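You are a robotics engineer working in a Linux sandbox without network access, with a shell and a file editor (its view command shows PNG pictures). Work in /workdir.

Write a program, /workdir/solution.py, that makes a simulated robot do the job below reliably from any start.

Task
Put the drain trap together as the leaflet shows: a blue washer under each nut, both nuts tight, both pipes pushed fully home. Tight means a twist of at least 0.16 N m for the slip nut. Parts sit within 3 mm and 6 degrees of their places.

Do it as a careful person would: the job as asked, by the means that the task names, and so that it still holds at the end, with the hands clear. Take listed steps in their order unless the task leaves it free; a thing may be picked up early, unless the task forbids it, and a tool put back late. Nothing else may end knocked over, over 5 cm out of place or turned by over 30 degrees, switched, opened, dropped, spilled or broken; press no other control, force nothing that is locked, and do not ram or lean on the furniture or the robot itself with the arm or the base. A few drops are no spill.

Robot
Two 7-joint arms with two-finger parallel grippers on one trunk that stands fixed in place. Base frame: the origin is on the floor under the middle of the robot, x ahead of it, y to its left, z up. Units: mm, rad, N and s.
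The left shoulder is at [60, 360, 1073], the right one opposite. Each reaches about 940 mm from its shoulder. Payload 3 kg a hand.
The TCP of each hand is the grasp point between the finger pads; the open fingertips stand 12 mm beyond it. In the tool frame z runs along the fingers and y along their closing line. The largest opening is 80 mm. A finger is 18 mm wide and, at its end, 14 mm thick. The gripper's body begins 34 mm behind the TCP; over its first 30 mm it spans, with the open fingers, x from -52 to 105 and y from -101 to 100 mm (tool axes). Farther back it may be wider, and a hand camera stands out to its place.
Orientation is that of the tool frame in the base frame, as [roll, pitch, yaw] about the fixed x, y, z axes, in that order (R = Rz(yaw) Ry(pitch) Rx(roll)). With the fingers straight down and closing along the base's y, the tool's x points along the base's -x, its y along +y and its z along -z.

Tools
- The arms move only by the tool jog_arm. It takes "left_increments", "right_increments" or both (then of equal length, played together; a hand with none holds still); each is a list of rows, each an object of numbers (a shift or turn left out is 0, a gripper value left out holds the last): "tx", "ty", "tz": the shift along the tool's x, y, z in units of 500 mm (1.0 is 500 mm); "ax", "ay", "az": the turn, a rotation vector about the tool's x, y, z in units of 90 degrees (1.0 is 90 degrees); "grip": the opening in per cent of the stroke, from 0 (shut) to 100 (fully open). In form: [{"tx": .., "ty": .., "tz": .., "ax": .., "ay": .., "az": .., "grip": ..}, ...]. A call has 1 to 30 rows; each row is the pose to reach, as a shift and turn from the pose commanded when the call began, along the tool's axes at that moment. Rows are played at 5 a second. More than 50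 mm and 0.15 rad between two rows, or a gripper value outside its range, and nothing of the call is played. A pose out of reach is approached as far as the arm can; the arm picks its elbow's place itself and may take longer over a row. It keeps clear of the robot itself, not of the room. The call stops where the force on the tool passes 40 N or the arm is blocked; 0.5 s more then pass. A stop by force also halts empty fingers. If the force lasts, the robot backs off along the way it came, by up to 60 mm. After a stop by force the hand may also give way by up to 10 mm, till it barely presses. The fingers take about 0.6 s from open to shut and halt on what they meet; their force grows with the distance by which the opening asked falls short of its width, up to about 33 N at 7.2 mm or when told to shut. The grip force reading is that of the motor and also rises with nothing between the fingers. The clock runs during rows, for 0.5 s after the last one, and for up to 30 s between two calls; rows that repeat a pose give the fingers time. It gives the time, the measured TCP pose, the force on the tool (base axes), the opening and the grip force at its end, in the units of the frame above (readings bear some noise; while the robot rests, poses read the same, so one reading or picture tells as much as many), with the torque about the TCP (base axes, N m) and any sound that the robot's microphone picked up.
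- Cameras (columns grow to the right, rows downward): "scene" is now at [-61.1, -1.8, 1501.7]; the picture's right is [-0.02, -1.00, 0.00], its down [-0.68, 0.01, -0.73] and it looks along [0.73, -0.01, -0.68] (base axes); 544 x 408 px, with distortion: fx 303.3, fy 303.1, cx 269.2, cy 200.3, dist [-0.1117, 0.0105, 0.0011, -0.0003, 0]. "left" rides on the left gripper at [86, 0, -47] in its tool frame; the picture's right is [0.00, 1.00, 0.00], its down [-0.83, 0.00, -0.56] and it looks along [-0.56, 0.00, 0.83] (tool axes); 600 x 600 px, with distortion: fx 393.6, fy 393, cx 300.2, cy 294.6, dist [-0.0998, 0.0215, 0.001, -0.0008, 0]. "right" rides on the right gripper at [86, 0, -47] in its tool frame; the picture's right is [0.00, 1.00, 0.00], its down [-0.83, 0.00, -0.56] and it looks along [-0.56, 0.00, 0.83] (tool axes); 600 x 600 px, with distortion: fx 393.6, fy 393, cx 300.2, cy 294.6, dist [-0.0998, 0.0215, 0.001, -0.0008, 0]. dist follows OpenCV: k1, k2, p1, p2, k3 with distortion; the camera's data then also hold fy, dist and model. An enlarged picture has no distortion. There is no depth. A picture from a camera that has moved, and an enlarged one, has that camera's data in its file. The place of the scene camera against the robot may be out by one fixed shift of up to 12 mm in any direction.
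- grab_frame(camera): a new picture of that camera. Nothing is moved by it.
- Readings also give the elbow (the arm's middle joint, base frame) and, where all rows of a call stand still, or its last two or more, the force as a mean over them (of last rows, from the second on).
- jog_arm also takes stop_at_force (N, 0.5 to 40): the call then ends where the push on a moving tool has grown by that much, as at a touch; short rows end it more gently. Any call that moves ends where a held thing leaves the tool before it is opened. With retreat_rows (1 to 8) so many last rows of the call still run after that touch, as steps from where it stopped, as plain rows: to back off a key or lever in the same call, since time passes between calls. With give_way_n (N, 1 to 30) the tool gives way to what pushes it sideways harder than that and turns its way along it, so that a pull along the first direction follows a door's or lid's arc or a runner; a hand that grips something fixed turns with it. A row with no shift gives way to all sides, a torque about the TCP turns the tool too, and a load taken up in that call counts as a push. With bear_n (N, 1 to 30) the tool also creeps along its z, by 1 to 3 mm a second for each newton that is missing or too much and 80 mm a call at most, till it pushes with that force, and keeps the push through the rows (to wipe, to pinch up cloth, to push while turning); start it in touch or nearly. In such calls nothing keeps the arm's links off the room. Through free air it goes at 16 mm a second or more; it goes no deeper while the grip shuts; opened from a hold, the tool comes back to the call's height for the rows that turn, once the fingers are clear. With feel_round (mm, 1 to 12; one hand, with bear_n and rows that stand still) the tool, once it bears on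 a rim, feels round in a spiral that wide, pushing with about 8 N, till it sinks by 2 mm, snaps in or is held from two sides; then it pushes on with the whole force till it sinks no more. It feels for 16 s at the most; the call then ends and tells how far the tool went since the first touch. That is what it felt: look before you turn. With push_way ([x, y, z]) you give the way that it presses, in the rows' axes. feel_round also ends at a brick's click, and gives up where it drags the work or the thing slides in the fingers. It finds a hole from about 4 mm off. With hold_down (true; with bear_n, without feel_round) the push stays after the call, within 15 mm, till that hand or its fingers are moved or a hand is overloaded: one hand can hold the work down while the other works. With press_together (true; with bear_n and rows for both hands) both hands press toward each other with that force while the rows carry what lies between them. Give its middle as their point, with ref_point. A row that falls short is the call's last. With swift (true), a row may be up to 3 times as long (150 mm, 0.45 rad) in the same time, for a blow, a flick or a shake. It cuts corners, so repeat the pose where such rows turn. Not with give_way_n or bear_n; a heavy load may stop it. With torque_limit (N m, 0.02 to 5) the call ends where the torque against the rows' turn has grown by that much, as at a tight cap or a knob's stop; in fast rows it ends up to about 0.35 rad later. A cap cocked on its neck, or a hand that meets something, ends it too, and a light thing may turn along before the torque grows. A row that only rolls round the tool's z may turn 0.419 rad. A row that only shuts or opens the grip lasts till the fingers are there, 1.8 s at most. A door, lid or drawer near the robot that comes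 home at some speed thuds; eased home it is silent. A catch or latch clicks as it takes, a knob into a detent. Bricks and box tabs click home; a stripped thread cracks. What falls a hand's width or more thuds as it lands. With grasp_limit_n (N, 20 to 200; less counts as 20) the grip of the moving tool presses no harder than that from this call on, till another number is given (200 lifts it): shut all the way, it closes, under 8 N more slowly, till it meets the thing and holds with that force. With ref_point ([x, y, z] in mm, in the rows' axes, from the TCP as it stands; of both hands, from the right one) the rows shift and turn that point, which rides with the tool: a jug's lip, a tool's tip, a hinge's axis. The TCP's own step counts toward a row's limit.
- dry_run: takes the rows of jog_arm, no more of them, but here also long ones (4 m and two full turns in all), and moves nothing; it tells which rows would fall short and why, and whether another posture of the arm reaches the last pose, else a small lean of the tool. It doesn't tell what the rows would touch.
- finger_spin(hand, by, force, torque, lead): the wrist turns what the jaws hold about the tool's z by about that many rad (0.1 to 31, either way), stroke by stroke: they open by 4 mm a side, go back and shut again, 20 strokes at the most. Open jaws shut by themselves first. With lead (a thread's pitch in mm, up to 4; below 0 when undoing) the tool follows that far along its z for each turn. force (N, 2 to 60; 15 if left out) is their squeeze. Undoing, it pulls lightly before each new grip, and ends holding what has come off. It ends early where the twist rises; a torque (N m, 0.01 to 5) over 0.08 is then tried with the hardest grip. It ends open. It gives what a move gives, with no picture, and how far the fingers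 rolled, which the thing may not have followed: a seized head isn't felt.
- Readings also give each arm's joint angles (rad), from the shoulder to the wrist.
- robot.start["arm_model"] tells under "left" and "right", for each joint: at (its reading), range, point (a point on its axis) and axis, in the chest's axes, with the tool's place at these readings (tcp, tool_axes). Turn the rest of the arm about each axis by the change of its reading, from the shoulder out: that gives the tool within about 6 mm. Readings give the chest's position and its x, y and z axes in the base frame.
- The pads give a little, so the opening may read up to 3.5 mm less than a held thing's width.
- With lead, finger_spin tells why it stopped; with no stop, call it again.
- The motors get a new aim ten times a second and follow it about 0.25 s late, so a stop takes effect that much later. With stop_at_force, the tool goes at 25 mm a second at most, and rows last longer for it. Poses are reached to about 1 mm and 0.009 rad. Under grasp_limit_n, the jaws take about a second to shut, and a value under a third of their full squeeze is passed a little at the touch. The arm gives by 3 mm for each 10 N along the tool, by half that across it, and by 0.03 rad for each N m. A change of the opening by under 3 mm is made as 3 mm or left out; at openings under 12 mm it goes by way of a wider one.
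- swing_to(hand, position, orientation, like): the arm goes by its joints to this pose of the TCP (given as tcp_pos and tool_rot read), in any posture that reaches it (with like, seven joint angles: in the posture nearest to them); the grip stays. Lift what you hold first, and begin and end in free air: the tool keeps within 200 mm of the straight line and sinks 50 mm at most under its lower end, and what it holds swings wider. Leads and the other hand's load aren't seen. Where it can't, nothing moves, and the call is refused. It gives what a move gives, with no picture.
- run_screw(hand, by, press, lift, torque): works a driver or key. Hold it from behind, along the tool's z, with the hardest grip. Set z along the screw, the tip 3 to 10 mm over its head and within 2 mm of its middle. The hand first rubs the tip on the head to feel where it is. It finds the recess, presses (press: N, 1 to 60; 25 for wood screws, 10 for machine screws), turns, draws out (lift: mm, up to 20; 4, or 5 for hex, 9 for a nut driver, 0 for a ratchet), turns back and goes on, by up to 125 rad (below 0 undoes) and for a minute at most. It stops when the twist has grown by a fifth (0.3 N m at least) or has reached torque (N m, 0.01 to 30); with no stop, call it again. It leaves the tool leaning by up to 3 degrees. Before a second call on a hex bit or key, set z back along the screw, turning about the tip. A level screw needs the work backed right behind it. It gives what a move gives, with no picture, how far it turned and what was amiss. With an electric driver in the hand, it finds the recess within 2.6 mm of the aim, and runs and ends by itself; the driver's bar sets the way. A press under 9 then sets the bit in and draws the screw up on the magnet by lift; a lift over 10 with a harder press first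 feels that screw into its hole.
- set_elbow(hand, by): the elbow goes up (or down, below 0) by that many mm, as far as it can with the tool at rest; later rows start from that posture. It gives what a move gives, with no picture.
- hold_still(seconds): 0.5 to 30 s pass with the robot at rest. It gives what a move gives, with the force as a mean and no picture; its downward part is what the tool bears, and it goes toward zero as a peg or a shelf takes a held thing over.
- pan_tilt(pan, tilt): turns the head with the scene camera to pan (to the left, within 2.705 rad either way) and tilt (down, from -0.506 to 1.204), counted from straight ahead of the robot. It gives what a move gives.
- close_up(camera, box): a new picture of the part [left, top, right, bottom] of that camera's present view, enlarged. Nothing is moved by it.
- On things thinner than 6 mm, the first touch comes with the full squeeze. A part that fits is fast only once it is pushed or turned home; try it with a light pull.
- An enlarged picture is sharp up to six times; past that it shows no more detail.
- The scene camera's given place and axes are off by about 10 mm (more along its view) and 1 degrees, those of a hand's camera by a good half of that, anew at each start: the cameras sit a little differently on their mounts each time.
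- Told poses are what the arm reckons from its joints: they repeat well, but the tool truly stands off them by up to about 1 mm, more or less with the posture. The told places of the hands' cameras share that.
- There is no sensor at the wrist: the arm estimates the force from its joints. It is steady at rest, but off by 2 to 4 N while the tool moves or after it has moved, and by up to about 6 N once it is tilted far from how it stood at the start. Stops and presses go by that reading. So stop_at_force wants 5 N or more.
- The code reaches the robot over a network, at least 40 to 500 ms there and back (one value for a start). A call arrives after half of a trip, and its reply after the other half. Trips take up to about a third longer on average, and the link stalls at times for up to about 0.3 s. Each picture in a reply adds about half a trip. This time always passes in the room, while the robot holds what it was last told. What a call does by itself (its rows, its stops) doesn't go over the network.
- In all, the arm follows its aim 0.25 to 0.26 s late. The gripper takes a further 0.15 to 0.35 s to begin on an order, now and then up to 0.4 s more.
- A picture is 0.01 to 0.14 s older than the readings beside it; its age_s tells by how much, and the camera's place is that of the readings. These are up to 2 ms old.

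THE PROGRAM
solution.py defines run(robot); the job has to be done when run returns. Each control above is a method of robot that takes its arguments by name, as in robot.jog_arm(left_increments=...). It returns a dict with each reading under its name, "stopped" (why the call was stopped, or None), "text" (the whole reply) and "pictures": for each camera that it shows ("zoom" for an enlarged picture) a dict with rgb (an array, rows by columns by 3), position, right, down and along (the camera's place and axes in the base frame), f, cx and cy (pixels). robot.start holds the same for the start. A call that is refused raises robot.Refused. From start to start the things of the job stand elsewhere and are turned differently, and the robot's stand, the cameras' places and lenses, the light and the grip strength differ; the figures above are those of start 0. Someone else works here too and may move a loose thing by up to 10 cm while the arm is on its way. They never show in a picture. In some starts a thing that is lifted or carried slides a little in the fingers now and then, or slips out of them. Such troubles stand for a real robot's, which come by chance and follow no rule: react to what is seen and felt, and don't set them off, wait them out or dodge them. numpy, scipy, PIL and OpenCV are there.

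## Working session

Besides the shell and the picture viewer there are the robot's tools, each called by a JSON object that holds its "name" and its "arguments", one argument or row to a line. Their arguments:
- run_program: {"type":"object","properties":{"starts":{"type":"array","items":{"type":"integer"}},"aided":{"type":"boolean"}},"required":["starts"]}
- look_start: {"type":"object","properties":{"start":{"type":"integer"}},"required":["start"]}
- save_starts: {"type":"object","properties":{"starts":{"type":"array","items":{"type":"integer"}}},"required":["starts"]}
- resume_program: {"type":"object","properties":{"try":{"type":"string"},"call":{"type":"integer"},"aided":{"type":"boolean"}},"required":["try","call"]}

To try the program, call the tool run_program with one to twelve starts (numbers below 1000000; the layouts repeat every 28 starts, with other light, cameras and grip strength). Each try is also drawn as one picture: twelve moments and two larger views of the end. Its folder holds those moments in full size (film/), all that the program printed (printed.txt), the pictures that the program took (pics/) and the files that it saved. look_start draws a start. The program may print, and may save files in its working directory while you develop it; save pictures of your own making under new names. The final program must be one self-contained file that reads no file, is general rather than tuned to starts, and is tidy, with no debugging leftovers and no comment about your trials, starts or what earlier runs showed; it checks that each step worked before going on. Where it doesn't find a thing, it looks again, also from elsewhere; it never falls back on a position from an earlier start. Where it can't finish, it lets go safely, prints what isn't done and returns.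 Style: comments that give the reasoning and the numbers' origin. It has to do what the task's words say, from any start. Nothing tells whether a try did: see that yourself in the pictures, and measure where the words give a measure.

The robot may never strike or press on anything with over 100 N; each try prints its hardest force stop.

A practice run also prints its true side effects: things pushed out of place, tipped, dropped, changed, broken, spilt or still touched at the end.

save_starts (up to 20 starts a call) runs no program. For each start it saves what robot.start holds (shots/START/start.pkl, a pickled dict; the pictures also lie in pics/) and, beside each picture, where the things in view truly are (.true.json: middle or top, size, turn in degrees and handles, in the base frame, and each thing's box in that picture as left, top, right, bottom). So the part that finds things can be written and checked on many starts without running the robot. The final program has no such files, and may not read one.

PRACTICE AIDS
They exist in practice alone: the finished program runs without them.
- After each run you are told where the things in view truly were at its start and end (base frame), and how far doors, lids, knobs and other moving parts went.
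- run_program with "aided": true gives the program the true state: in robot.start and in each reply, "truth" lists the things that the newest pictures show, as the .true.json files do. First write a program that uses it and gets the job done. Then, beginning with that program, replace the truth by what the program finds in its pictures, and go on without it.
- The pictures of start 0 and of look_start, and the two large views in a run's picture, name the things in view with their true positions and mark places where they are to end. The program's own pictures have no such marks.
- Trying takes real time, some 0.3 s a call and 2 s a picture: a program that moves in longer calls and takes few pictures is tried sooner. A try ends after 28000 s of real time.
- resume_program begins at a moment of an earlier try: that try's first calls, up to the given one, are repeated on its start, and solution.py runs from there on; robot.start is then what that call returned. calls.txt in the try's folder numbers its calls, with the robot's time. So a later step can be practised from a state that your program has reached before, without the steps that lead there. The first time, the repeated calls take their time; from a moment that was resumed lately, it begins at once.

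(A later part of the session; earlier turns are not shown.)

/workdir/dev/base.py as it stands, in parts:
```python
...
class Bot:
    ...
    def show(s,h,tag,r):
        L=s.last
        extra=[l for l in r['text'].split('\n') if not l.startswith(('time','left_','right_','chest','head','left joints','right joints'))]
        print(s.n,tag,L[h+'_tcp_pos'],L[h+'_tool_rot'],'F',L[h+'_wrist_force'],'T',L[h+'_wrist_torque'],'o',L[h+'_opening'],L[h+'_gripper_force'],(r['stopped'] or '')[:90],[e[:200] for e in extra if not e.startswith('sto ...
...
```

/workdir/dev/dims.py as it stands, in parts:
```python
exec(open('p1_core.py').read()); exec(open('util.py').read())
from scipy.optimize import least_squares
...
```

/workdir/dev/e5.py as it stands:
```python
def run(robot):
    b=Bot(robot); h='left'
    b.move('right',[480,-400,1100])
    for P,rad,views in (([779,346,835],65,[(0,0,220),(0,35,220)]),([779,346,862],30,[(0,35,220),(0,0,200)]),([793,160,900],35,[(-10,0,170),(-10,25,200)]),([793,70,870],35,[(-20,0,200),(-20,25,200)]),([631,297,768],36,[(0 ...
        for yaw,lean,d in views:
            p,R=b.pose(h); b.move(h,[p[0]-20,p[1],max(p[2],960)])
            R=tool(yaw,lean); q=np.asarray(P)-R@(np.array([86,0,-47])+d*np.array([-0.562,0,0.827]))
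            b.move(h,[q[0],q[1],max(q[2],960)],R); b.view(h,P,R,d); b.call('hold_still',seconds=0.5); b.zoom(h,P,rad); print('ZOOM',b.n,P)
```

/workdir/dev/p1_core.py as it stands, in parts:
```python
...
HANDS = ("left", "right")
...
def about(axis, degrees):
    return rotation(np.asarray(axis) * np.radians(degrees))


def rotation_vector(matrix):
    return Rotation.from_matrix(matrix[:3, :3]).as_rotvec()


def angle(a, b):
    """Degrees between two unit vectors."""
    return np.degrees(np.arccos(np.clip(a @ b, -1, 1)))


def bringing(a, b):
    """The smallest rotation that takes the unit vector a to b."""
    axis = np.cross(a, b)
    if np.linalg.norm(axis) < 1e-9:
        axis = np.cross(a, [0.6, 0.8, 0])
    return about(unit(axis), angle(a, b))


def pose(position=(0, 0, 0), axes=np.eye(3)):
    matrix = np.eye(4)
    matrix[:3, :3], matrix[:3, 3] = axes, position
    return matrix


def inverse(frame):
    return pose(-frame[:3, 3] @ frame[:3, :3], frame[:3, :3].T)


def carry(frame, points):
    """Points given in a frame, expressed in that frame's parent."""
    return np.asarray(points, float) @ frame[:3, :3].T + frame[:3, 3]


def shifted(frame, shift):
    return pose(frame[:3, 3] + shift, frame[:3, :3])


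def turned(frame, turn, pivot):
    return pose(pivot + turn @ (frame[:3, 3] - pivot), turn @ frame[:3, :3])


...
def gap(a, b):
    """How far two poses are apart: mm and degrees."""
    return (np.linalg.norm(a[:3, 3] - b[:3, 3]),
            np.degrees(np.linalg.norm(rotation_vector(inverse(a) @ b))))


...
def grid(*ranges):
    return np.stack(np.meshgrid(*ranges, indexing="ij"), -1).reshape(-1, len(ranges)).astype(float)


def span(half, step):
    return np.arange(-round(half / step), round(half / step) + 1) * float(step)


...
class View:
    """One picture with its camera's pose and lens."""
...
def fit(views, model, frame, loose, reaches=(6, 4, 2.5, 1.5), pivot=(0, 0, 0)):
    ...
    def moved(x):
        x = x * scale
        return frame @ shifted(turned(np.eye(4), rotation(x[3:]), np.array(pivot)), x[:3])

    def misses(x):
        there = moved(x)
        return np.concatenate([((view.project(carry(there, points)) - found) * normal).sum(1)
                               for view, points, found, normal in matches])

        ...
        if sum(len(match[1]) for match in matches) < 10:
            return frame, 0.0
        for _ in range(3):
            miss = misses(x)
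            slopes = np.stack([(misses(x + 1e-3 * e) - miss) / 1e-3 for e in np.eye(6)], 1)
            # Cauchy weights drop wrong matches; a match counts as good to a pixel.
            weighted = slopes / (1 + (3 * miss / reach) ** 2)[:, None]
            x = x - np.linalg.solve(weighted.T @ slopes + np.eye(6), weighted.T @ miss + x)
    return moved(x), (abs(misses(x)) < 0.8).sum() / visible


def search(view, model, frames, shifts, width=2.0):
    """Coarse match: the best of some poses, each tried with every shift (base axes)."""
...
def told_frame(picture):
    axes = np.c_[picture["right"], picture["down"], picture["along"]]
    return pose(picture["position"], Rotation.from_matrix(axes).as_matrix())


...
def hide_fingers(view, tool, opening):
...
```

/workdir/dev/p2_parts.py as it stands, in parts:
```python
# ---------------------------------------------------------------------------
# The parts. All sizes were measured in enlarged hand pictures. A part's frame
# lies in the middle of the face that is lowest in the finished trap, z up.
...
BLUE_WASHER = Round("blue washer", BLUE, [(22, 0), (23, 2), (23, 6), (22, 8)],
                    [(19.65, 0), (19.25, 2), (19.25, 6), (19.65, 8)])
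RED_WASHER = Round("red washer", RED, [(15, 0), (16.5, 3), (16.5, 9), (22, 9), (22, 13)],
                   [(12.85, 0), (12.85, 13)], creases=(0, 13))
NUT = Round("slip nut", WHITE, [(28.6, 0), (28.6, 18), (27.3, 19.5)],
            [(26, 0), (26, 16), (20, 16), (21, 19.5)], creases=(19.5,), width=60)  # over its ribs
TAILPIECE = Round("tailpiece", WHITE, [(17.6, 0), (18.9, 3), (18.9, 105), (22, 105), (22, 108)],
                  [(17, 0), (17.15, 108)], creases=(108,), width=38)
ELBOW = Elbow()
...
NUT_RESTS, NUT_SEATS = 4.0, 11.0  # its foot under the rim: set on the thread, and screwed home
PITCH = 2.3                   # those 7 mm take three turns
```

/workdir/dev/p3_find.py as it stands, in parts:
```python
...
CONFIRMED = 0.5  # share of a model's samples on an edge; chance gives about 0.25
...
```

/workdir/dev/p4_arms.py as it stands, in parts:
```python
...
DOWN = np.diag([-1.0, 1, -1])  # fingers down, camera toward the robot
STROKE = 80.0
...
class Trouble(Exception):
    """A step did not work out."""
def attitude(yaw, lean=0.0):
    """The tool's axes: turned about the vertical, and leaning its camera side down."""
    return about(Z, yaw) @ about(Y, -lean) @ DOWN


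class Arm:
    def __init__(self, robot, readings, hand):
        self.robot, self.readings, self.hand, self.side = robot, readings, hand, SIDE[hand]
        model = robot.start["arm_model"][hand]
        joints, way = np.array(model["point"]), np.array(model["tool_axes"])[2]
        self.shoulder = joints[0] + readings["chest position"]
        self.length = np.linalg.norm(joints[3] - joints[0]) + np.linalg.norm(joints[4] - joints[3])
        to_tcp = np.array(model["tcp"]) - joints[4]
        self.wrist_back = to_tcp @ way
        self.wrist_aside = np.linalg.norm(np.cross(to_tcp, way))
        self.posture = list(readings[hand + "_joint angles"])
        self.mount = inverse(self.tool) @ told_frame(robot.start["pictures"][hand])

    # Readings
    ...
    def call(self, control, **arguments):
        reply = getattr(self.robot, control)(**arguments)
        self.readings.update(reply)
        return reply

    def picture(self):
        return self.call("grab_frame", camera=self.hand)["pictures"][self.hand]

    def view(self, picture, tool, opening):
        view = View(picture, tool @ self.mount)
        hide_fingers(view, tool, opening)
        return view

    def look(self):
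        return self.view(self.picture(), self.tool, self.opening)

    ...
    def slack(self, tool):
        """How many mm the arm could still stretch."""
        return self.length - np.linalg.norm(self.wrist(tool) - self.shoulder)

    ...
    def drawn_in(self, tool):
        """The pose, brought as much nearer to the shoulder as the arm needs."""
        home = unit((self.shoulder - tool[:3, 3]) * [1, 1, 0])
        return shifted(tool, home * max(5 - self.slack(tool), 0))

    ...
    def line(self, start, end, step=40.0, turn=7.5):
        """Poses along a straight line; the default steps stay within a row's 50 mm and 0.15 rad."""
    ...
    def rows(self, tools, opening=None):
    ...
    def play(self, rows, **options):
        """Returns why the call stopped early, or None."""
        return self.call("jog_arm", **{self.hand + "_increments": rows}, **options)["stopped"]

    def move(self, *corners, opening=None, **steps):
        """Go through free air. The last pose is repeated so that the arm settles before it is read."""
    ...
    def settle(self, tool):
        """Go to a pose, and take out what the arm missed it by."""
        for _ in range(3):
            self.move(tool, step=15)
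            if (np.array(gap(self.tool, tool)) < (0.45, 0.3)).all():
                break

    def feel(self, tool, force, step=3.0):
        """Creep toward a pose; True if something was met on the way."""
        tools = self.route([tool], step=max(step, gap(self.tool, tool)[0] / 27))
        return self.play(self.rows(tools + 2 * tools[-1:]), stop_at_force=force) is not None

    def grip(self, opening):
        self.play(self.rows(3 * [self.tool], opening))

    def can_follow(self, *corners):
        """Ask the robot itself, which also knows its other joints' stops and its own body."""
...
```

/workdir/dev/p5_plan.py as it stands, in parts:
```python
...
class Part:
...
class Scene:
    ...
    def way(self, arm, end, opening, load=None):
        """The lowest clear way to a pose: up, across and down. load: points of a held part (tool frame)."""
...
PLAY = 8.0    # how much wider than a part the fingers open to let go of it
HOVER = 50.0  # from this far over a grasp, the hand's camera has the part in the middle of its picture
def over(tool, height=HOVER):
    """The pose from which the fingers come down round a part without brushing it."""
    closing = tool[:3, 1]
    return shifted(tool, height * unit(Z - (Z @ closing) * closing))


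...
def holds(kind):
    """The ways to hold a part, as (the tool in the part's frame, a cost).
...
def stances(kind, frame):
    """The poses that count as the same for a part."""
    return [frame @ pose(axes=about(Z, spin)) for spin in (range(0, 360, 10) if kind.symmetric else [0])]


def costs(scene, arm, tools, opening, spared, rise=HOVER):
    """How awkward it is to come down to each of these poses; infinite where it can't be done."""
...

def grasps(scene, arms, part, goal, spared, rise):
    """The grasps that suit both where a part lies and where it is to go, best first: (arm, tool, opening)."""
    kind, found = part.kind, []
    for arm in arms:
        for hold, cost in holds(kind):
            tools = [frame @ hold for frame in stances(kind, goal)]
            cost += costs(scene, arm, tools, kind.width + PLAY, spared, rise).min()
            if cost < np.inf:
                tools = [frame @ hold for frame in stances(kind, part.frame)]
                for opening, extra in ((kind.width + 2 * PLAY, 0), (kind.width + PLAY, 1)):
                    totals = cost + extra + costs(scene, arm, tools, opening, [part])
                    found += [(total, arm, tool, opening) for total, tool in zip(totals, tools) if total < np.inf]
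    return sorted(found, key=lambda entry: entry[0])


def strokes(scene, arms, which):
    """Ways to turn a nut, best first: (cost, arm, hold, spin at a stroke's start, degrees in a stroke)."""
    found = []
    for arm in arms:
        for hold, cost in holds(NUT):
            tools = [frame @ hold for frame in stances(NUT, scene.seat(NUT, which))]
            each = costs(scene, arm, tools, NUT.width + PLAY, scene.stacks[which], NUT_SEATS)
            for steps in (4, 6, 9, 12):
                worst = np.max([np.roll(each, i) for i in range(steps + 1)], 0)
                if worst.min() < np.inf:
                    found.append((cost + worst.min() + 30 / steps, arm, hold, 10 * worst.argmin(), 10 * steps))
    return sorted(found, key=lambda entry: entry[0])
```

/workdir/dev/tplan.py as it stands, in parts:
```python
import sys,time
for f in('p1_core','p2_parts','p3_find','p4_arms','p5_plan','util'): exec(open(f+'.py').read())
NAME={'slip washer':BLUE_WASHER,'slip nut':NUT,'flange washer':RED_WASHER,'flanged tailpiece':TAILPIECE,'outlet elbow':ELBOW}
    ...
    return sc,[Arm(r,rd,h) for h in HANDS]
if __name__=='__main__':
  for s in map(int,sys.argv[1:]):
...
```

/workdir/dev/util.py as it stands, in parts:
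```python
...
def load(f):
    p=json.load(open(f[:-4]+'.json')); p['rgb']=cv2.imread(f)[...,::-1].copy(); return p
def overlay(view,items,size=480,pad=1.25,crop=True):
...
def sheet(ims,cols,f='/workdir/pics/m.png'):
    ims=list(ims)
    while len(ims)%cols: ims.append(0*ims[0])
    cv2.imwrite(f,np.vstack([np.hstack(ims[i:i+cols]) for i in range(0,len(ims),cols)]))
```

```bash
cd /workdir/dev; python3 - <<'E'
s=open('p1_core.py').read()
s=s.replace("""    return moved(x), (abs(misses(x)) < 0.8).sum() / visible
""","""    # From near by, the models' own doubt of half a millimetre is more than the pictures'.
    nearest = min(np.linalg.norm(view.eye - carry(frame, pivot)) / view.focal[0] for view in views)
    return moved(x), (abs(misses(x)) < max(0.8, 0.5 / nearest)).sum() / visible
""")
open('p1_core.py','w').write(s)
s=open('p5_plan.py').read()
old=s[s.index("def grasps("):s.index("def strokes(")]
new='''def grasps(scene, arms, parts, goal, spared, rise):
    """Grasps that suit both where a part lies and where it goes, best first: (cost, part, arm, tool, opening)."""
    kind, found = parts[0].kind, []
    for hold, cost in sorted(holds(kind), key=lambda entry: entry[1]):
        if found and cost > found[0][0] + 1:
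            break
        for arm in arms:
            tools = [frame @ hold for frame in stances(kind, goal)]
            there = costs(scene, arm, tools, kind.width + PLAY, spared, rise).min()
            for part in parts if there < np.inf else []:
                tools = [frame @ hold for frame in stances(kind, part.frame)]
                for opening, extra in ((kind.width + 2 * PLAY, 0), (kind.width + PLAY, 1)):
                    totals = cost + there + extra + costs(scene, arm, tools, opening, [part])
                    found += [(totals[i], part, arm, tools[i], opening) for i in np.flatnonzero(totals < np.inf)]
        found.sort(key=lambda entry: entry[0])
    return found


'''
s=s.replace(old,new)
open('p5_plan.py','w').write(s)
E
cat > p6_job.py <<'E'
# ---------------------------------------------------------------------------
# The job
# ---------------------------------------------------------------------------

# The leaflet's steps. Of a pair the low mouth goes first, while the hand still clears the high one.
STEPS = [(BLUE_WASHER, "low"), (BLUE_WASHER, "high"), (NUT, "low"), (NUT, "high"),
         (TAILPIECE, "high"), (ELBOW, "low"), (RED_WASHER, "high")]
ATTEMPTS = 6
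TOUCH = 7.0   # N: just over the force reading's error in motion
TWIST = 0.45  # N m: the 0.16 that is asked for, with room for the reading's error of 0.2


def levelled(part):
    """One picture gives a tilt to a degree or two; a part with so little lies flat."""
    axis = part.frame[:3, 2]
    if part.kind.symmetric and abs(axis[2]) > 0.996:
        part.frame = turned(part.frame, bringing(axis, np.sign(axis[2]) * Z), part.middle)


class Job:
    def __init__(self, robot):
        readings = dict(robot.start)
        self.robot, self.arms = robot, [Arm(robot, readings, hand) for hand in HANDS]
        self.scene, self.todo = None, list(STEPS)

    # Getting about

    def go(self, arm, tool, opening=None, load=None):
        arm.move(*self.scene.way(arm, tool, max(opening or 0, arm.opening), load), opening=opening)

    def park(self, arm):
        aside = pose(arm.shoulder + [400, 90 * arm.side, 40], DOWN)
        if gap(arm.tool, aside)[0] > 20:
            self.go(arm, aside, STROKE)

    def travel(self, arm, tool, opening=None, load=None):
        """Only one arm is over the table at a time."""
        for other in self.arms:
            if other is not arm:
                self.park(other)
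        self.go(arm, tool, opening, load)

    # Looking

    def first_look(self):
        """Calibrate the cameras and find the bend, from well above anything on a table."""
        shots = {arm: [(self.robot.start["pictures"][arm.hand], arm.tool, arm.opening)] for arm in self.arms}
        for ahead, aside, yaw in ((620, 230, 15), (700, 330, 50), (620, 150, -10), (740, 400, 80)):
            views = []
            for arm in sorted(self.arms, key=lambda arm: abs(arm.tool[1, 3])):
                arm.move(pose([ahead, aside * arm.side, 1140], attitude(-yaw * arm.side)), opening=STROKE)
            for arm in self.arms:
                shots[arm].append((arm.picture(), arm.tool, arm.opening))
                arm.calibrate([picture for picture, _, _ in shots[arm]])
                views += [arm.view(*shot) for shot in shots[arm][1:]]
            bench = find_bench(views) if len(views) > 2 else None
            if bench is not None:
                self.scene = Scene(bench)
                return views
        raise Trouble("the trap bend was not found")

    def survey(self, views=()):
        """Find the parts that are still loose, from more and more places until all are found."""
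        views, wanted = list(views), [kind for kind, _ in self.todo]
        places = [(-170, 200, 380, 15), (-30, 290, 340, 70), (-150, 60, 330, 0), (0, 150, 330, 90),
                  (-150, 330, 380, -20), (-300, 200, 380, 0)]
        for ahead, aside, above, yaw in places[bool(views):]:
            for arm in sorted(self.arms, key=lambda arm: -arm.tool[0, 3]):
                place = carry(self.scene.bench, [ahead, aside * arm.side, above])
                self.travel(arm, arm.drawn_in(pose(place, attitude(-yaw * arm.side))), STROKE)
                views.append(arm.look())
            self.scene.loose = [Part(*found) for found in find_parts(views, self.scene.bench, wanted)]
            if len(self.scene.loose) == len(wanted):
                break
        for part in self.scene.loose:
            levelled(part)

    def measure(self, view, parts, doubt, tilt, held=()):
        """Refit some parts as one body, which may be out by doubt (mm) and tilt (degrees). False if it isn't there."""
        kind, before = parts[0].kind, parts[0].frame
        model = outline(parts, self.scene.parts + list(held))
        frame = search(view, model, [before], grid(span(doubt, 1), span(doubt, 1), span(2, 2)), 3.0)
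        loose = [2, 2, 2, tilt, tilt, 0 if kind.symmetric else tilt]
        frame, share = fit([view], model, frame, loose, pivot=kind.middle)
        if share > CONFIRMED:
            for part in parts:
                part.frame = frame @ inverse(before) @ part.frame
        return share > CONFIRMED

    def measure_held(self, arm, view, part, hold):
        """The hold as it is now: a part can slide between the pads and turn about their closing line."""
        tool, kind = arm.tool, part.kind
        part.frame = tool @ inverse(hold)
        model, loose = outline([part], self.scene.parts), [2, 2, 2, 4, 4, 0 if kind.symmetric else 4]
        frames = [turned(part.frame, about(tool[:3, 1], degrees), tool[:3, 3]) for degrees in span(16, 4)]
        slid = search(view, model, frames, grid(span(12, 1), [0], span(12, 1)) @ tool[:3, :3].T, 3.0)
        frame, share = max((fit([view], model, first, loose, pivot=hold[:3, 3]) for first in (part.frame, slid)),
                           key=lambda entry: entry[1])
        if share < 0.8 * CONFIRMED:
            raise Trouble(f"the {kind.name} is not seen in the fingers")
        part.frame = frame
        return inverse(frame) @ tool

    # Handling

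    def entry(self, kind, which):
        """How far over its seat a part's lower face is level with the top of what it goes onto."""
        top = max(carry(part.frame, part.kind.height * Z)[2] for part in self.scene.stacks[which])
        return top - self.scene.seat(kind, which)[2, 3]

    def choose_grasp(self, parts, which):
        kind = parts[0].kind
        found = grasps(self.scene, self.arms, parts, self.scene.seat(kind, which),
                       self.scene.stacks[which], self.entry(kind, which) + 40)
        for _, part, arm, tool, opening in found[:25]:
            if arm.can_follow(over(tool), tool):
                return part, arm, tool, opening
        raise Trouble(f"no grasp reaches the {kind.name}")

    def pick(self, kind, which):
        """Take up a loose part; returns it, the arm and the hold."""
        parts = [part for part in self.scene.loose if part.kind is kind]
        if not parts:
            raise Trouble(f"no {kind.name} was found")
        part, arm, tool, opening = self.choose_grasp(parts, which)
        hold = inverse(part.frame) @ tool
        self.travel(arm, over(tool), opening)
        for height in (HOVER, 22):
            if height < HOVER:
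                arm.settle(over(part.frame @ hold, height))
            if not self.measure(arm.look(), [part], 5, 4):
                raise Trouble(f"the {kind.name} is no longer where it was seen")
            levelled(part)
        tool = part.frame @ hold
        if arm.feel(tool, TOUCH) and gap(arm.tool, tool)[0] > 3:
            raise Trouble(f"the fingers met something beside the {kind.name}")
        arm.grip(kind.width - 8)
        arm.move(over(arm.tool, 40), step=10)
        if abs(arm.opening - (kind.width - 1.5)) > 3:
            raise Trouble(f"the {kind.name} is not in the fingers")
        self.scene.loose.remove(part)
        return part, arm, hold

    def insert(self, part, arm, hold, which):
        """Bring the held part over its mouth, line the two up in one picture, and lower it until it stops."""
        kind, stack = part.kind, self.scene.stacks[which]
        entry, seat = self.entry(kind, which), self.scene.seat(kind, which)
        frames = stances(kind, seat)
        each = costs(self.scene, arm, [frame @ hold for frame in frames], kind.width + PLAY, stack, entry + 40)
        spin = inverse(seat) @ frames[each.argmin()]

        def tool(height):
            return shifted(self.scene.seat(kind, which), height * Z) @ spin @ hold

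        hold = self.measure_held(arm, arm.look(), part, hold)
        self.travel(arm, tool(entry + 40), load=carry(inverse(hold), kind.skin))
        for height in (10, 3):
            view = arm.look()
            hold = self.measure_held(arm, view, part, hold)
            self.measure(view, stack, 3, 0, [part])
            arm.settle(tool(entry + height))
        hold = self.measure_held(arm, arm.look(), part, hold)
        arm.feel(tool(-3), TOUCH, 2)
        if kind in (TAILPIECE, ELBOW, RED_WASHER):
            arm.feel(tool(-8), 12, 2)
        part.frame = arm.tool @ inverse(hold)
        arm.grip(kind.width + PLAY)
        arm.move(over(arm.tool), step=15)
        view = arm.look()
        self.measure(view, stack, 2, 0, [part])
        self.measure(view, [part], 3, 4)
        note("seat", kind.name, which, (inverse(self.scene.seat(kind, which)) @ part.frame)[:3, 3], angle(part.frame[:3, 2], Z))
        part.frame = self.scene.seat(kind, which)
        stack.append(part)

    def tighten(self, which):
        stack = self.scene.stacks[which]
        _, arm, hold, first, degrees = strokes(self.scene, self.arms, which)[0]

        def tool(spin, height):
            return self.scene.seat(NUT, which) @ pose(height * Z, about(Z, spin)) @ hold

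        def arc(a, b, count):
            return [tool(*at) for at in np.linspace(a, b, count + 1)[1:]]

        height, drop = NUT_SEATS - NUT_RESTS, PITCH * degrees / 360
        stack[-1].frame = shifted(stack[-1].frame, height * Z)
        self.travel(arm, over(tool(first, height)), NUT.width + PLAY)
        self.measure(arm.look(), stack, 3, 0)
        arm.settle(over(tool(first, height), 20))
        arm.feel(tool(first, height), TOUCH)
        tight = 0
        for _ in range(int(5 * 360 / degrees)):
            arm.grip(0)
            lower = max(height - drop, 0)
            tools = arc((first, height - 0.5), (first - degrees, lower - 0.5), int(degrees / (4.5 if lower < 1 else 7.5)))
            stopped = arm.play(arm.rows(tools + tools[-1:]), torque_limit=TWIST)
            if stopped:
                arm.call("hold_still", seconds=1)
            arm.grip(NUT.width + PLAY)
            if stopped:
                arm.call("hold_still", seconds=1)
                tight += 1
                if tight == 2:
                    break
            back = gap(arm.tool, tool(first, height))[1]
            height = lower
            tools = arc((first - back, height), (first, height), int(back / 7.5) + 1)
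            arm.play(arm.rows(tools + 2 * tools[-1:]))
        stack[-1].frame = self.scene.seat(NUT, which)
        arm.move(over(arm.tool), step=15)
        self.measure(arm.look(), stack, 3, 0)

    def run(self):
        self.survey(self.first_look())
        while self.todo:
            kind, which = self.todo[0]
            self.insert(*self.pick(kind, which), which)
            if kind is NUT:
                self.tighten(which)
            self.todo.pop(0)
        for arm in self.arms:
            self.park(arm)


def run(robot):
    Job(robot).run()
E
python3 - <<'E'
s=open('/workdir/dev/p4_arms.py').read()
s=s.replace("""        self.mount = inverse(self.tool) @ told_frame(robot.start["pictures"][hand])
""","""        self.mount = self.told_mount = inverse(self.tool) @ told_frame(robot.start["pictures"][hand])
""").replace("""    def view(self, picture, tool, opening):""","""    def calibrate(self, pictures):
        mount, share = find_mount(pictures, self.told_mount, self.opening)
        if share > CONFIRMED:
            self.mount = mount

    def view(self, picture, tool, opening):""")
open('/workdir/dev/p4_arms.py','w').write(s)
E
cat > dbg.py <<'E'


# ======================= development only =======================
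import pickle, time, traceback, builtins
np.set_printoptions(precision=2, suppress=True, linewidth=220)
_D = dict(n=0, views=[], fits=[], t0=time.time(), truth={})
def note(*a):
    with open('log.txt', 'a') as f: builtins.print(*a, file=f)
def print(*a):
    note('PRINT', *a); builtins.print(*a)
_call = Arm.call
def _logged(self, control, **k):
    try: r = _call(self, control, **k)
    except Exception as e:
        note('REFUSED', control, e); raise
    _D['n'] += 1; h = self.hand; L = self.readings
    if control != 'grab_frame':
        extra = [l[:200] for l in r['text'].split('\n') if not l.startswith(('time', 'left_', 'right_', 'chest', 'head', 'left joints', 'right joints', 'stopped'))]
        who = '/'.join(f.name for f in traceback.extract_stack()[-6:-1] if f.name not in ('play', 'run', '<module>', 'go', '_run'))
        note(' ', _D['n'], L['time'], who, h[0], {a: b for a, b in k.items() if 'incr' not in a} or '', L[h + '_tcp_pos'], 'y%.1f t%.1f' % (self.yaw(self.tool), angle(self.tool[:3, 2], -Z)), 'F', L[h + '_wrist_force'], 'T', L[h + '_wrist_torque'], 'o', L[h + '_opening'], L[h + '_gripper_force'], ('STOP ' + r['stopped'][:120]) if r.get('stopped') else '', extra or '')
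    for t in r.get('truth') or []:
        key = (t['name'], tuple(t['centre']), t['tilt'], t['yaw'] if 'elbow' in t['name'] else 0)
        if key not in _D['truth']:
            _D['truth'][key] = 1; note('      TRUE', t['name'], t['centre'], 'yaw', t['yaw'], 'tilt', t['tilt'], t['foot_top_z'])
    return r
Arm.call = _logged
_can = Arm.can_follow
def _can_follow(self, *c):
    ok = _can(self, *c)
    if not ok: note('   cannot follow', self.hand, c[-1][:3, 3], 'y%.0f t%.0f' % (self.yaw(c[-1]), angle(c[-1][:3, 2], -Z)), 'slack %.0f' % self.slack(c[-1]), _D.get('dry', '')[:300])
    return ok
Arm.can_follow = _can_follow
_view = Arm.view
def _kept(self, picture, tool, opening):
    v = _view(self, picture, tool, opening); v.id = len(_D['views'])
    p = {k: x for k, x in picture.items() if k != 'rgb'}; p['jpg'] = cv2.imencode('.jpg', picture['rgb'][..., ::-1], [1, 97, cv2.IMWRITE_JPEG_SAMPLING_FACTOR, cv2.IMWRITE_JPEG_SAMPLING_FACTOR_444])[1]
    _D['views'].append((self.hand, p, tool, opening, self.mount, _D['n'])); return v
Arm.view = _kept
_fit = fit
def fit(views, model, frame, loose, *a, **k):
    out = _fit(views, model, frame, loose, *a, **k)
    names = [f.name for f in traceback.extract_stack()]
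    if hasattr(views[0], 'id') and not any(n.startswith('find_') for n in names):
        v = views[-1]; e = model(carry(inverse(out[0]), v.eye)); i = len(_D['fits'])
        _D['fits'].append((v.id, out[0], e.astype('f4'), out[1], _D.get('what')))
        note('    fit', i, 'view', v.id, _D.get('what'), out[0][:3, 3], 'd', out[0][:3, 3] - _D['before'][:3, 3], 'axis', np.degrees(out[0][:2, 2]), 'yaw %.1f' % np.degrees(np.arctan2(out[0][1, 0], out[0][0, 0])), 'share %.2f' % out[1])
    return out
_outline = outline
def outline(parts, others):
    _D['what'] = '+'.join(p.kind.name.replace(' ', '_') for p in parts); _D['before'] = parts[0].frame; return _outline(parts, others)
_find_parts, _find_bench, _find_mount = find_parts, find_bench, find_mount
def find_parts(views, *a):
    t = time.time(); out = _find_parts(views, *a); note('find_parts', [v.id for v in views], '%.0fs' % (time.time() - t))
    for k, f in out: note('    ', k.name, carry(f, k.middle), f[:3, 2])
    return out
def find_bench(views):
    out = _find_bench(views); note('bench', [v.id for v in views], None if out is None else (out[:3, 3], np.degrees(rotation_vector(out)))); return out
def find_mount(p, told, o):
    out = _find_mount(p, told, o); note('mount', out[0][:3, 3] - told[:3, 3], np.degrees(rotation_vector(inverse(told) @ out[0])), '%.2f' % out[1]); return out
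_run = run
class _Robot:
    def __init__(s, r): s._r = r
    def __getattr__(s, n): return getattr(s._r, n)
    def dry_run(s, **k):
        _D['n'] += 1
        try: r = s._r.dry_run(**k)
        except Exception as e: _D['dry'] = 'refused ' + str(e); raise
        _D['dry'] = r['text']; return r
def run(robot):
    try: _run(_Robot(robot))
    except Exception: note(traceback.format_exc()); builtins.print('CRASH', traceback.format_exc()[-300:])
    finally:
        note('END real %.0f cpu %.0f' % (time.time() - _D['t0'], time.process_time()))
        pickle.dump((_D['views'], _D['fits']), open('dbg.pkl', 'wb'))
E
cat > mk.sh <<'E'
#!/bin/sh
cd /workdir/dev; cat p1_core.py p2_parts.py p3_find.py p4_arms.py p5_plan.py p6_job.py "$@" > ../solution.py; python3 -m py_compile ../solution.py; wc -l ../solution.py
E
cat > show.py <<'E'
# show.py run cols size items... ; item = fit index, or vN for a whole view
import sys
for f in('p1_core','p2_parts','util'): exec(open('/workdir/dev/'+f+'.py').read())
def loadrun(run):
    return pickle.load(open(glob.glob(f'/workdir/runs/{run}/dbg.pkl')[0],'rb'))
def mkview(V,i):
    h,p,tool,o,mount,n=V[i]; p=dict(p,rgb=cv2.imdecode(p['jpg'],1)[...,::-1]); v=View(p,tool@mount); hide_fingers(v,tool,o); v.tool=tool; v.id=i; return v
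if __name__=='__main__':
    V,F=loadrun(sys.argv[1]); size=int(sys.argv[3]); ims=[]
    for it in sys.argv[4:]:
        if '_start' in it: V,F=loadrun(it); continue
        if it[0]=='v': im=overlay(mkview(V,int(it[1:])),[],size,crop=False); txt=it
        else:
            vi,fr,e,sh,what=F[int(it)]; im=overlay(mkview(V,vi),[(fr,lambda eye:e.astype(float))],size,1.4); txt=f'{it} {what[-22:]} {sh:.2f}'
        cv2.putText(im,txt,(4,14),0,.45,(0,255,255),1); ims.append(im)
    sheet(ims,int(sys.argv[2]))
E
chmod +x mk.sh; ./mk.sh dbg.py; python3 -c "import cv2;print(cv2.IMWRITE_JPEG_SAMPLING_FACTOR_444)"
```

```text
1303 ../solution.py
1118481
```

{"name": "run_program", "arguments": {
  "starts": [4],
  "aided": true
}}

```text
start 4: the program ran to its end; ended at 98 s after 52 calls; force stops 0; side effects: slip washer inlet is still touched; picture: runs/012_start4/film.png
truly, at the start (base frame, mm): slip washer middle [668.0, 225.0, 770.0], turned -90.0 degrees; slip washer middle [668.0, 5.0, 770.0], turned -90.0 degrees; flanged tailpiece middle [779.0, 346.0, 812.0], turned 169.0 degrees; outlet elbow middle [813.0, -85.0, 815.0], turned -90.0 degrees; flange washer middle [602.0, 62.0, 764.0], turned 162.0 degrees; slip nut middle [631.0, 297.0, 768.0], turned 105.0 degrees; slip nut middle [735.0, -14.0, 768.0], turned -89.0 degrees
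truly, at the end (base frame, mm): slip washer middle [792.0, 161.0, 921.0], turned -92.0 degrees; slip washer middle [793.0, 71.0, 877.0], turned -101.0 degrees; flanged tailpiece middle [779.0, 346.0, 812.0], turned 170.0 degrees; outlet elbow middle [813.0, -85.0, 815.0], turned -90.0 degrees; flange washer middle [602.0, 62.0, 764.0], turned 162.0 degrees; slip nut middle [631.0, 297.0, 768.0], turned 105.0 degrees; slip nut middle [735.0, -14.0, 768.0], turned -89.0 degrees; trap bend middle [793.0, 115.0, 832.0], turned -90.0 degrees; trap board middle [743.0, 115.0, 789.0], turned -90.0 degrees; drain trap leaflet middle [1059.0, -36.0, 873.0], turned -94.0 degrees; dish towel middle [1111.0, 417.0, 763.0], its own corners [[980.0, 471.0, 744.0], [1070.0, 432.0, 741.0], [1244.0, 388.0, 742.0], [1108.0, 322.0, 742.0]], 22% lying open
CRASH )["stopped"]
           ~~~~~~~~~^^^^^^^^^^^^^^^^^^^^^^^^^^^^^^^^^^^^^^^^^^^^^^^^^^^^^^^^^^^
  File "solution.py", line 1251, in _logged
    key = (t['name'], tuple(t['centre']), t['tilt'], t['yaw'] if 'elbow' in t['name'] else 0)
                                          ~^^^^^^^^
KeyError: 'tilt'
```

```bash
cd /workdir/dev; sed -i "s/    for t in r.get('truth') or \[\]:/    for t in [t for t in r.get('truth') or [] if 'tilt' in t]:/" dbg.py; ./mk.sh dbg.py; cut -c1-210 ../runs/012_start4/log.txt | head -75; wc -l p*.py
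```

```text
1303 ../solution.py
  1 2.2 first_look/move r  [620.1, -230.2, 1139.7] y14.9 t0.1 F [-1.1, 0.0, 0.2] T [0.03, -0.06, 0.1] o 79.9 0.1  
      TRUE slip washer [668.0, 225.0, 770.0] yaw -90.0 tilt 0 [766.0, 774.0]
      TRUE slip washer [668.0, 5.0, 770.0] yaw -90.0 tilt 0 [766.0, 774.0]
      TRUE flanged tailpiece [779.0, 346.0, 812.0] yaw 169.0 tilt 0 [758.0, 866.0]
      TRUE outlet elbow [813.0, -85.0, 815.0] yaw -90.0 tilt 3 [753.0, 876.0]
      TRUE flange washer [602.0, 62.0, 764.0] yaw 162.0 tilt 0 [758.0, 771.0]
      TRUE slip nut [631.0, 297.0, 768.0] yaw 105.0 tilt 0 [758.0, 777.0]
      TRUE slip nut [735.0, -14.0, 768.0] yaw -89.0 tilt 0 [758.0, 777.0]
  2 4.4 first_look/move l  [620.1, 230.1, 1140.1] y-14.9 t0.2 F [-2.2, -0.4, -1.2] T [0.04, -0.13, -0.1] o 79.9 0.0  
      TRUE trap bend [793.0, 115.0, 832.0] yaw -90.0 tilt 0 [758.0, 906.0]
      TRUE trap board [743.0, 115.0, 789.0] yaw -90.0 tilt 0 [740.0, 838.0]
mount [-10.31  -0.47   8.2 ] [-0.58 -0.22 -0.1 ] 0.98
mount [-0.95 -0.58 -0.81] [-0.11 -0.26 -0.26] 0.87
  5 7.8 first_look/move l  [700.4, 329.3, 1139.9] y-50.2 t0.3 F [-1.5, 0.0, -0.4] T [-0.11, -0.17, 0.07] o 79.9 0.0  
  6 9.8 first_look/move r  [699.8, -329.9, 1140.1] y50.2 t0.2 F [-0.5, 0.4, -0.2] T [-0.31, -0.09, 0.15] o 79.9 0.1  
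      TRUE steel brush cup [853.0, -510.0, 782.0] yaw 0.0 tilt 0 [740.0, 825.0]
mount [-10.3   -0.39   8.2 ] [-0.58 -0.25 -0.08] 0.98
mount [-0.93 -0.39 -0.78] [-0.14 -0.34 -0.22] 0.89
bench [2, 3, 4, 5] (array([792.77, 113.38, 758.5 ]), array([0.  , 0.  , 0.14]))
  9 15.3 travel/park/move r  [459.3, -449.3, 1111.8] y-0.2 t0.3 F [0.0, 0.1, -0.3] T [-0.02, 0.16, 0.16] o 79.9 0.0  
  10 17.3 survey/travel/move l  [762.5, 404.0, 1099.1] y-69.8 t0.1 F [-1.7, 0.0, -1.5] T [-0.02, -0.27, 0.01] o 79.9 0.1  
  12 20.9 travel/park/move l  [459.8, 450.6, 1111.6] y-0.3 t0.3 F [-1.4, -0.7, -0.6] T [0.04, -0.07, 0.03] o 79.9 0.1  
  13 24.8 survey/travel/move r  [764.3, -177.1, 1098.8] y69.8 t0.0 F [-0.9, -0.4, -0.5] T [-0.02, -0.03, 0.18] o 79.9 0.0  
      TRUE drain trap leaflet [1059.0, -36.0, 873.0] yaw -94.0 tilt 0 [740.0, 1005.0]
find_parts [2, 3, 4, 5, 6, 7] 18s
     blue washer [667.92 223.61 770.95] [-0.    0.01  1.  ]
     blue washer [667.82   3.82 770.98] [-0.01  0.    1.  ]
     red washer [602.29  60.87 764.98] [-0.01  0.    1.  ]
     tailpiece [778.95 344.37 812.15] [0. 0. 1.]
     outlet elbow [812.95 -79.41 827.35] [-0.   -0.05  1.  ]
     slip nut [630.64 295.5  768.11] [0.03 0.02 1.  ]
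     slip nut [734.98 -14.91 768.7 ] [-0.01 -0.01  1.  ]
  16 47.3 travel/park/move r  [460.4, -451.5, 1113.0] y0.2 t0.2 F [-0.6, 1.1, 0.2] T [-0.03, 0.04, 0.18] o 79.9 0.0  
  17 52.3 pick/travel/move l  [669.3, 5.1, 831.0] y-27.9 t4.9 F [-2.3, -0.4, -1.5] T [-0.07, -0.24, -0.04] o 61.9 0.1  
    fit 0 view 8 blue_washer [668.49   3.51 764.63] d [ 0.68 -0.32 -2.35] axis [-1.29  0.8 ] yaw -8.5 share 0.94
  19 54.1 pick/settle/move l  [668.0, 3.6, 800.9] y-29.0 t5.1 F [-1.4, -1.0, -0.8] T [-0.04, -0.07, 0.07] o 61.9 0.1  
  20 55.3 pick/settle/move l  [668.0, 3.6, 801.0] y-28.5 t5.1 F [-1.0, -1.0, -0.4] T [-0.07, -0.09, 0.11] o 61.9 0.2  
    fit 1 view 9 blue_washer [668.5    3.8  765.05] d [0.1  0.24 0.42] axis [-0.99  0.52] yaw -8.5 share 0.96
  22 58.1 pick/feel l {'stop_at_force': 7.0} [667.9, 4.0, 779.0] y-28.5 t5.1 F [0.1, -0.7, 0.0] T [0.1, -0.05, 0.02] o 61.9 0.0  
  23 60.2 pick/grip l  [667.9, 4.0, 779.0] y-28.5 t5.1 F [0.2, -0.6, -0.1] T [0.08, -0.05, -0.02] o 44.6 29.6  
      TRUE slip washer [668.0, 5.0, 770.0] yaw -90.0 tilt 1 [766.0, 774.0]
  24 62.1 pick/move l  [668.0, 4.1, 818.6] y-28.5 t5.1 F [-0.9, -1.1, -0.3] T [0.14, -0.03, -0.08] o 44.6 29.3  
      TRUE slip washer [668.0, 5.0, 810.0] yaw -90.0 tilt 1 [806.0, 814.0]
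    fit 2 view 10 blue_washer [668.61   3.67 805.01] d [ 0.28 -0.25  0.43] axis [-0.75  0.92] yaw -8.5 share 0.91
    fit 3 view 10 blue_washer [668.69   3.63 804.97] d [ 0.35 -0.3   0.38] axis [-0.78  0.97] yaw -8.5 share 0.91
  26 65.1 insert/travel/move l  [792.7, 68.6, 930.0] y-39.7 t4.1 F [-1.7, 0.1, -1.3] T [-0.08, -0.19, 0.07] o 44.6 30.2  
      TRUE slip washer [793.0, 70.0, 921.0] yaw -101.0 tilt 1 [917.0, 926.0]
    fit 4 view 11 blue_washer [793.22  68.21 916.28] d [ 0.11 -0.13 -0.12] axis [-0.15  0.03] yaw -19.6 share 0.90
    fit 5 view 11 blue_washer [793.22  68.21 916.28] d [ 0.11 -0.13 -0.12] axis [-0.15  0.03] yaw -19.6 share 0.90
    fit 6 view 11 mouth [792.63  69.07 875.69] d [-0.26  0.69 -0.81] axis [0. 0.] yaw 0.1 share 0.80
  28 67.1 insert/settle/move l  [791.7, 69.4, 899.9] y-39.7 t3.9 F [-1.0, -0.4, -0.7] T [0.01, -0.1, -0.13] o 44.6 29.8  
      TRUE slip washer [792.0, 71.0, 891.0] yaw -101.0 tilt 1 [887.0, 896.0]
  29 68.3 insert/settle/move l  [792.3, 69.6, 898.9] y-40.2 t3.6 F [-1.7, -1.2, -0.5] T [0.16, -0.11, -0.05] o 44.6 29.5  
      TRUE slip washer [792.0, 71.0, 890.0] yaw -102.0 tilt 1 [886.0, 895.0]
  30 69.5 insert/settle/move l  [792.3, 69.7, 900.1] y-39.7 t3.9 F [-1.2, -0.3, -1.7] T [0.01, -0.13, -0.11] o 44.6 29.6  
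    fit 7 view 12 blue_washer [792.79  69.3  886.4 ] d [ 0.01 -0.01  0.01] axis [ 0.05 -0.02] yaw -19.6 share 0.92
    fit 8 view 12 blue_washer [792.79  69.3  886.4 ] d [ 0.01 -0.01  0.01] axis [ 0.05 -0.02] yaw -19.6 share 0.92
    fit 9 view 12 mouth [792.59  68.95 875.98] d [-0.04 -0.12  0.28] axis [0. 0.] yaw 0.1 share 0.73
  32 71.1 insert/settle/move l  [792.5, 69.4, 892.3] y-39.7 t3.9 F [-2.1, -2.0, -0.4] T [0.12, -0.24, -0.08] o 44.6 29.3  
      TRUE slip washer [792.0, 71.0, 884.0] yaw -101.0 tilt 1 [879.0, 888.0]
  33 72.3 insert/settle/move l  [791.4, 69.2, 892.6] y-40.2 t3.9 F [-1.5, -0.5, 0.1] T [0.06, -0.12, -0.19] o 44.6 29.4  
      TRUE slip washer [791.0, 71.0, 884.0] yaw -102.0 tilt 1 [879.0, 888.0]
  34 73.5 insert/settle/move l  [792.3, 69.2, 893.0] y-39.9 t4.1 F [-1.0, -0.9, -0.5] T [0.02, -0.14, -0.11] o 44.6 29.4  
    fit 10 view 13 blue_washer [792.91  68.77 879.25] d [ 0.06 -0.05 -0.05] axis [-0.21 -0.1 ] yaw -19.9 share 0.88
    fit 11 view 13 blue_washer [792.91  68.77 879.25] d [ 0.06 -0.05 -0.05] axis [-0.21 -0.1 ] yaw -19.9 share 0.88
  36 75.8 insert/feel l {'stop_at_force': 7.0} [792.2, 68.3, 888.3] y-39.8 t4.1 F [-1.8, -0.6, 0.1] T [0.0, -0.24, -0.11] o 44.6 29.4 STOP stopped in row 6 (left hand): the force on the tool changed by as much 
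      TRUE slip washer [792.0, 70.0, 880.0] yaw -101.0 tilt 1 [875.0, 884.0]
      TRUE outlet elbow [813.0, -85.0, 815.0] yaw -90.0 tilt 4 [753.0, 876.0]
      TRUE trap bend [793.0, 115.0, 832.0] yaw -90.0 tilt 1 [757.0, 907.0]
  37 77.4 insert/grip l  [792.2, 68.3, 888.3] y-39.8 t4.1 F [-1.7, -0.4, -0.7] T [-0.01, -0.27, -0.11] o 53.6 0.0  
      TRUE slip washer [793.0, 71.0, 877.0] yaw -101.0 tilt 0 [873.0, 881.0]
  38 79.2 insert/move l  [791.6, 68.2, 938.3] y-39.8 t4.1 F [-0.1, -0.5, -0.2] T [0.03, 0.0, -0.18] o 53.6 0.0  
    fit 12 view 14 mouth [792.41  69.68 876.28] d [-0.17  0.73  0.3 ] axis [0. 0.] yaw 0.1 share 0.45
    fit 13 view 14 blue_washer [793.46  69.38 871.42] d [ 0.66  1.5  -3.13] axis [-1.36  1.05] yaw -19.7 share 0.81
seat blue washer low [-0.42  0.88 -1.56] 1.7183672790928306
  293 p1_core.py
  144 p2_parts.py
  192 p3_find.py
  162 p4_arms.py
  211 p5_plan.py
  227 p6_job.py
 1229 total
```

{"name": "run_program", "arguments": {
  "starts": [4],
  "aided": true
}}

```text
start 4: the program ran to its end; ended at 588 s after 294 calls; force stops 0; side effects: none; picture: runs/013_start4/film.png
truly, at the start (base frame, mm): slip washer middle [668.0, 225.0, 770.0], turned -90.0 degrees; slip washer middle [668.0, 5.0, 770.0], turned -90.0 degrees; flanged tailpiece middle [779.0, 346.0, 812.0], turned 169.0 degrees; outlet elbow middle [813.0, -85.0, 815.0], turned -90.0 degrees; flange washer middle [602.0, 62.0, 764.0], turned 162.0 degrees; slip nut middle [631.0, 297.0, 768.0], turned 105.0 degrees; slip nut middle [735.0, -14.0, 768.0], turned -89.0 degrees
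truly, at the end (base frame, mm): slip washer middle [793.0, 70.0, 877.0], turned -118.0 degrees; slip washer middle [793.0, 160.0, 907.0], turned -83.0 degrees; flanged tailpiece middle [793.0, 161.0, 930.0], turned 150.0 degrees; outlet elbow middle [793.0, 30.0, 902.0], turned -90.0 degrees; flange washer middle [793.0, 161.0, 982.0], turned 174.0 degrees; slip nut middle [793.0, 70.0, 875.0], turned 63.0 degrees; slip nut middle [793.0, 160.0, 905.0], turned -118.0 degrees
```

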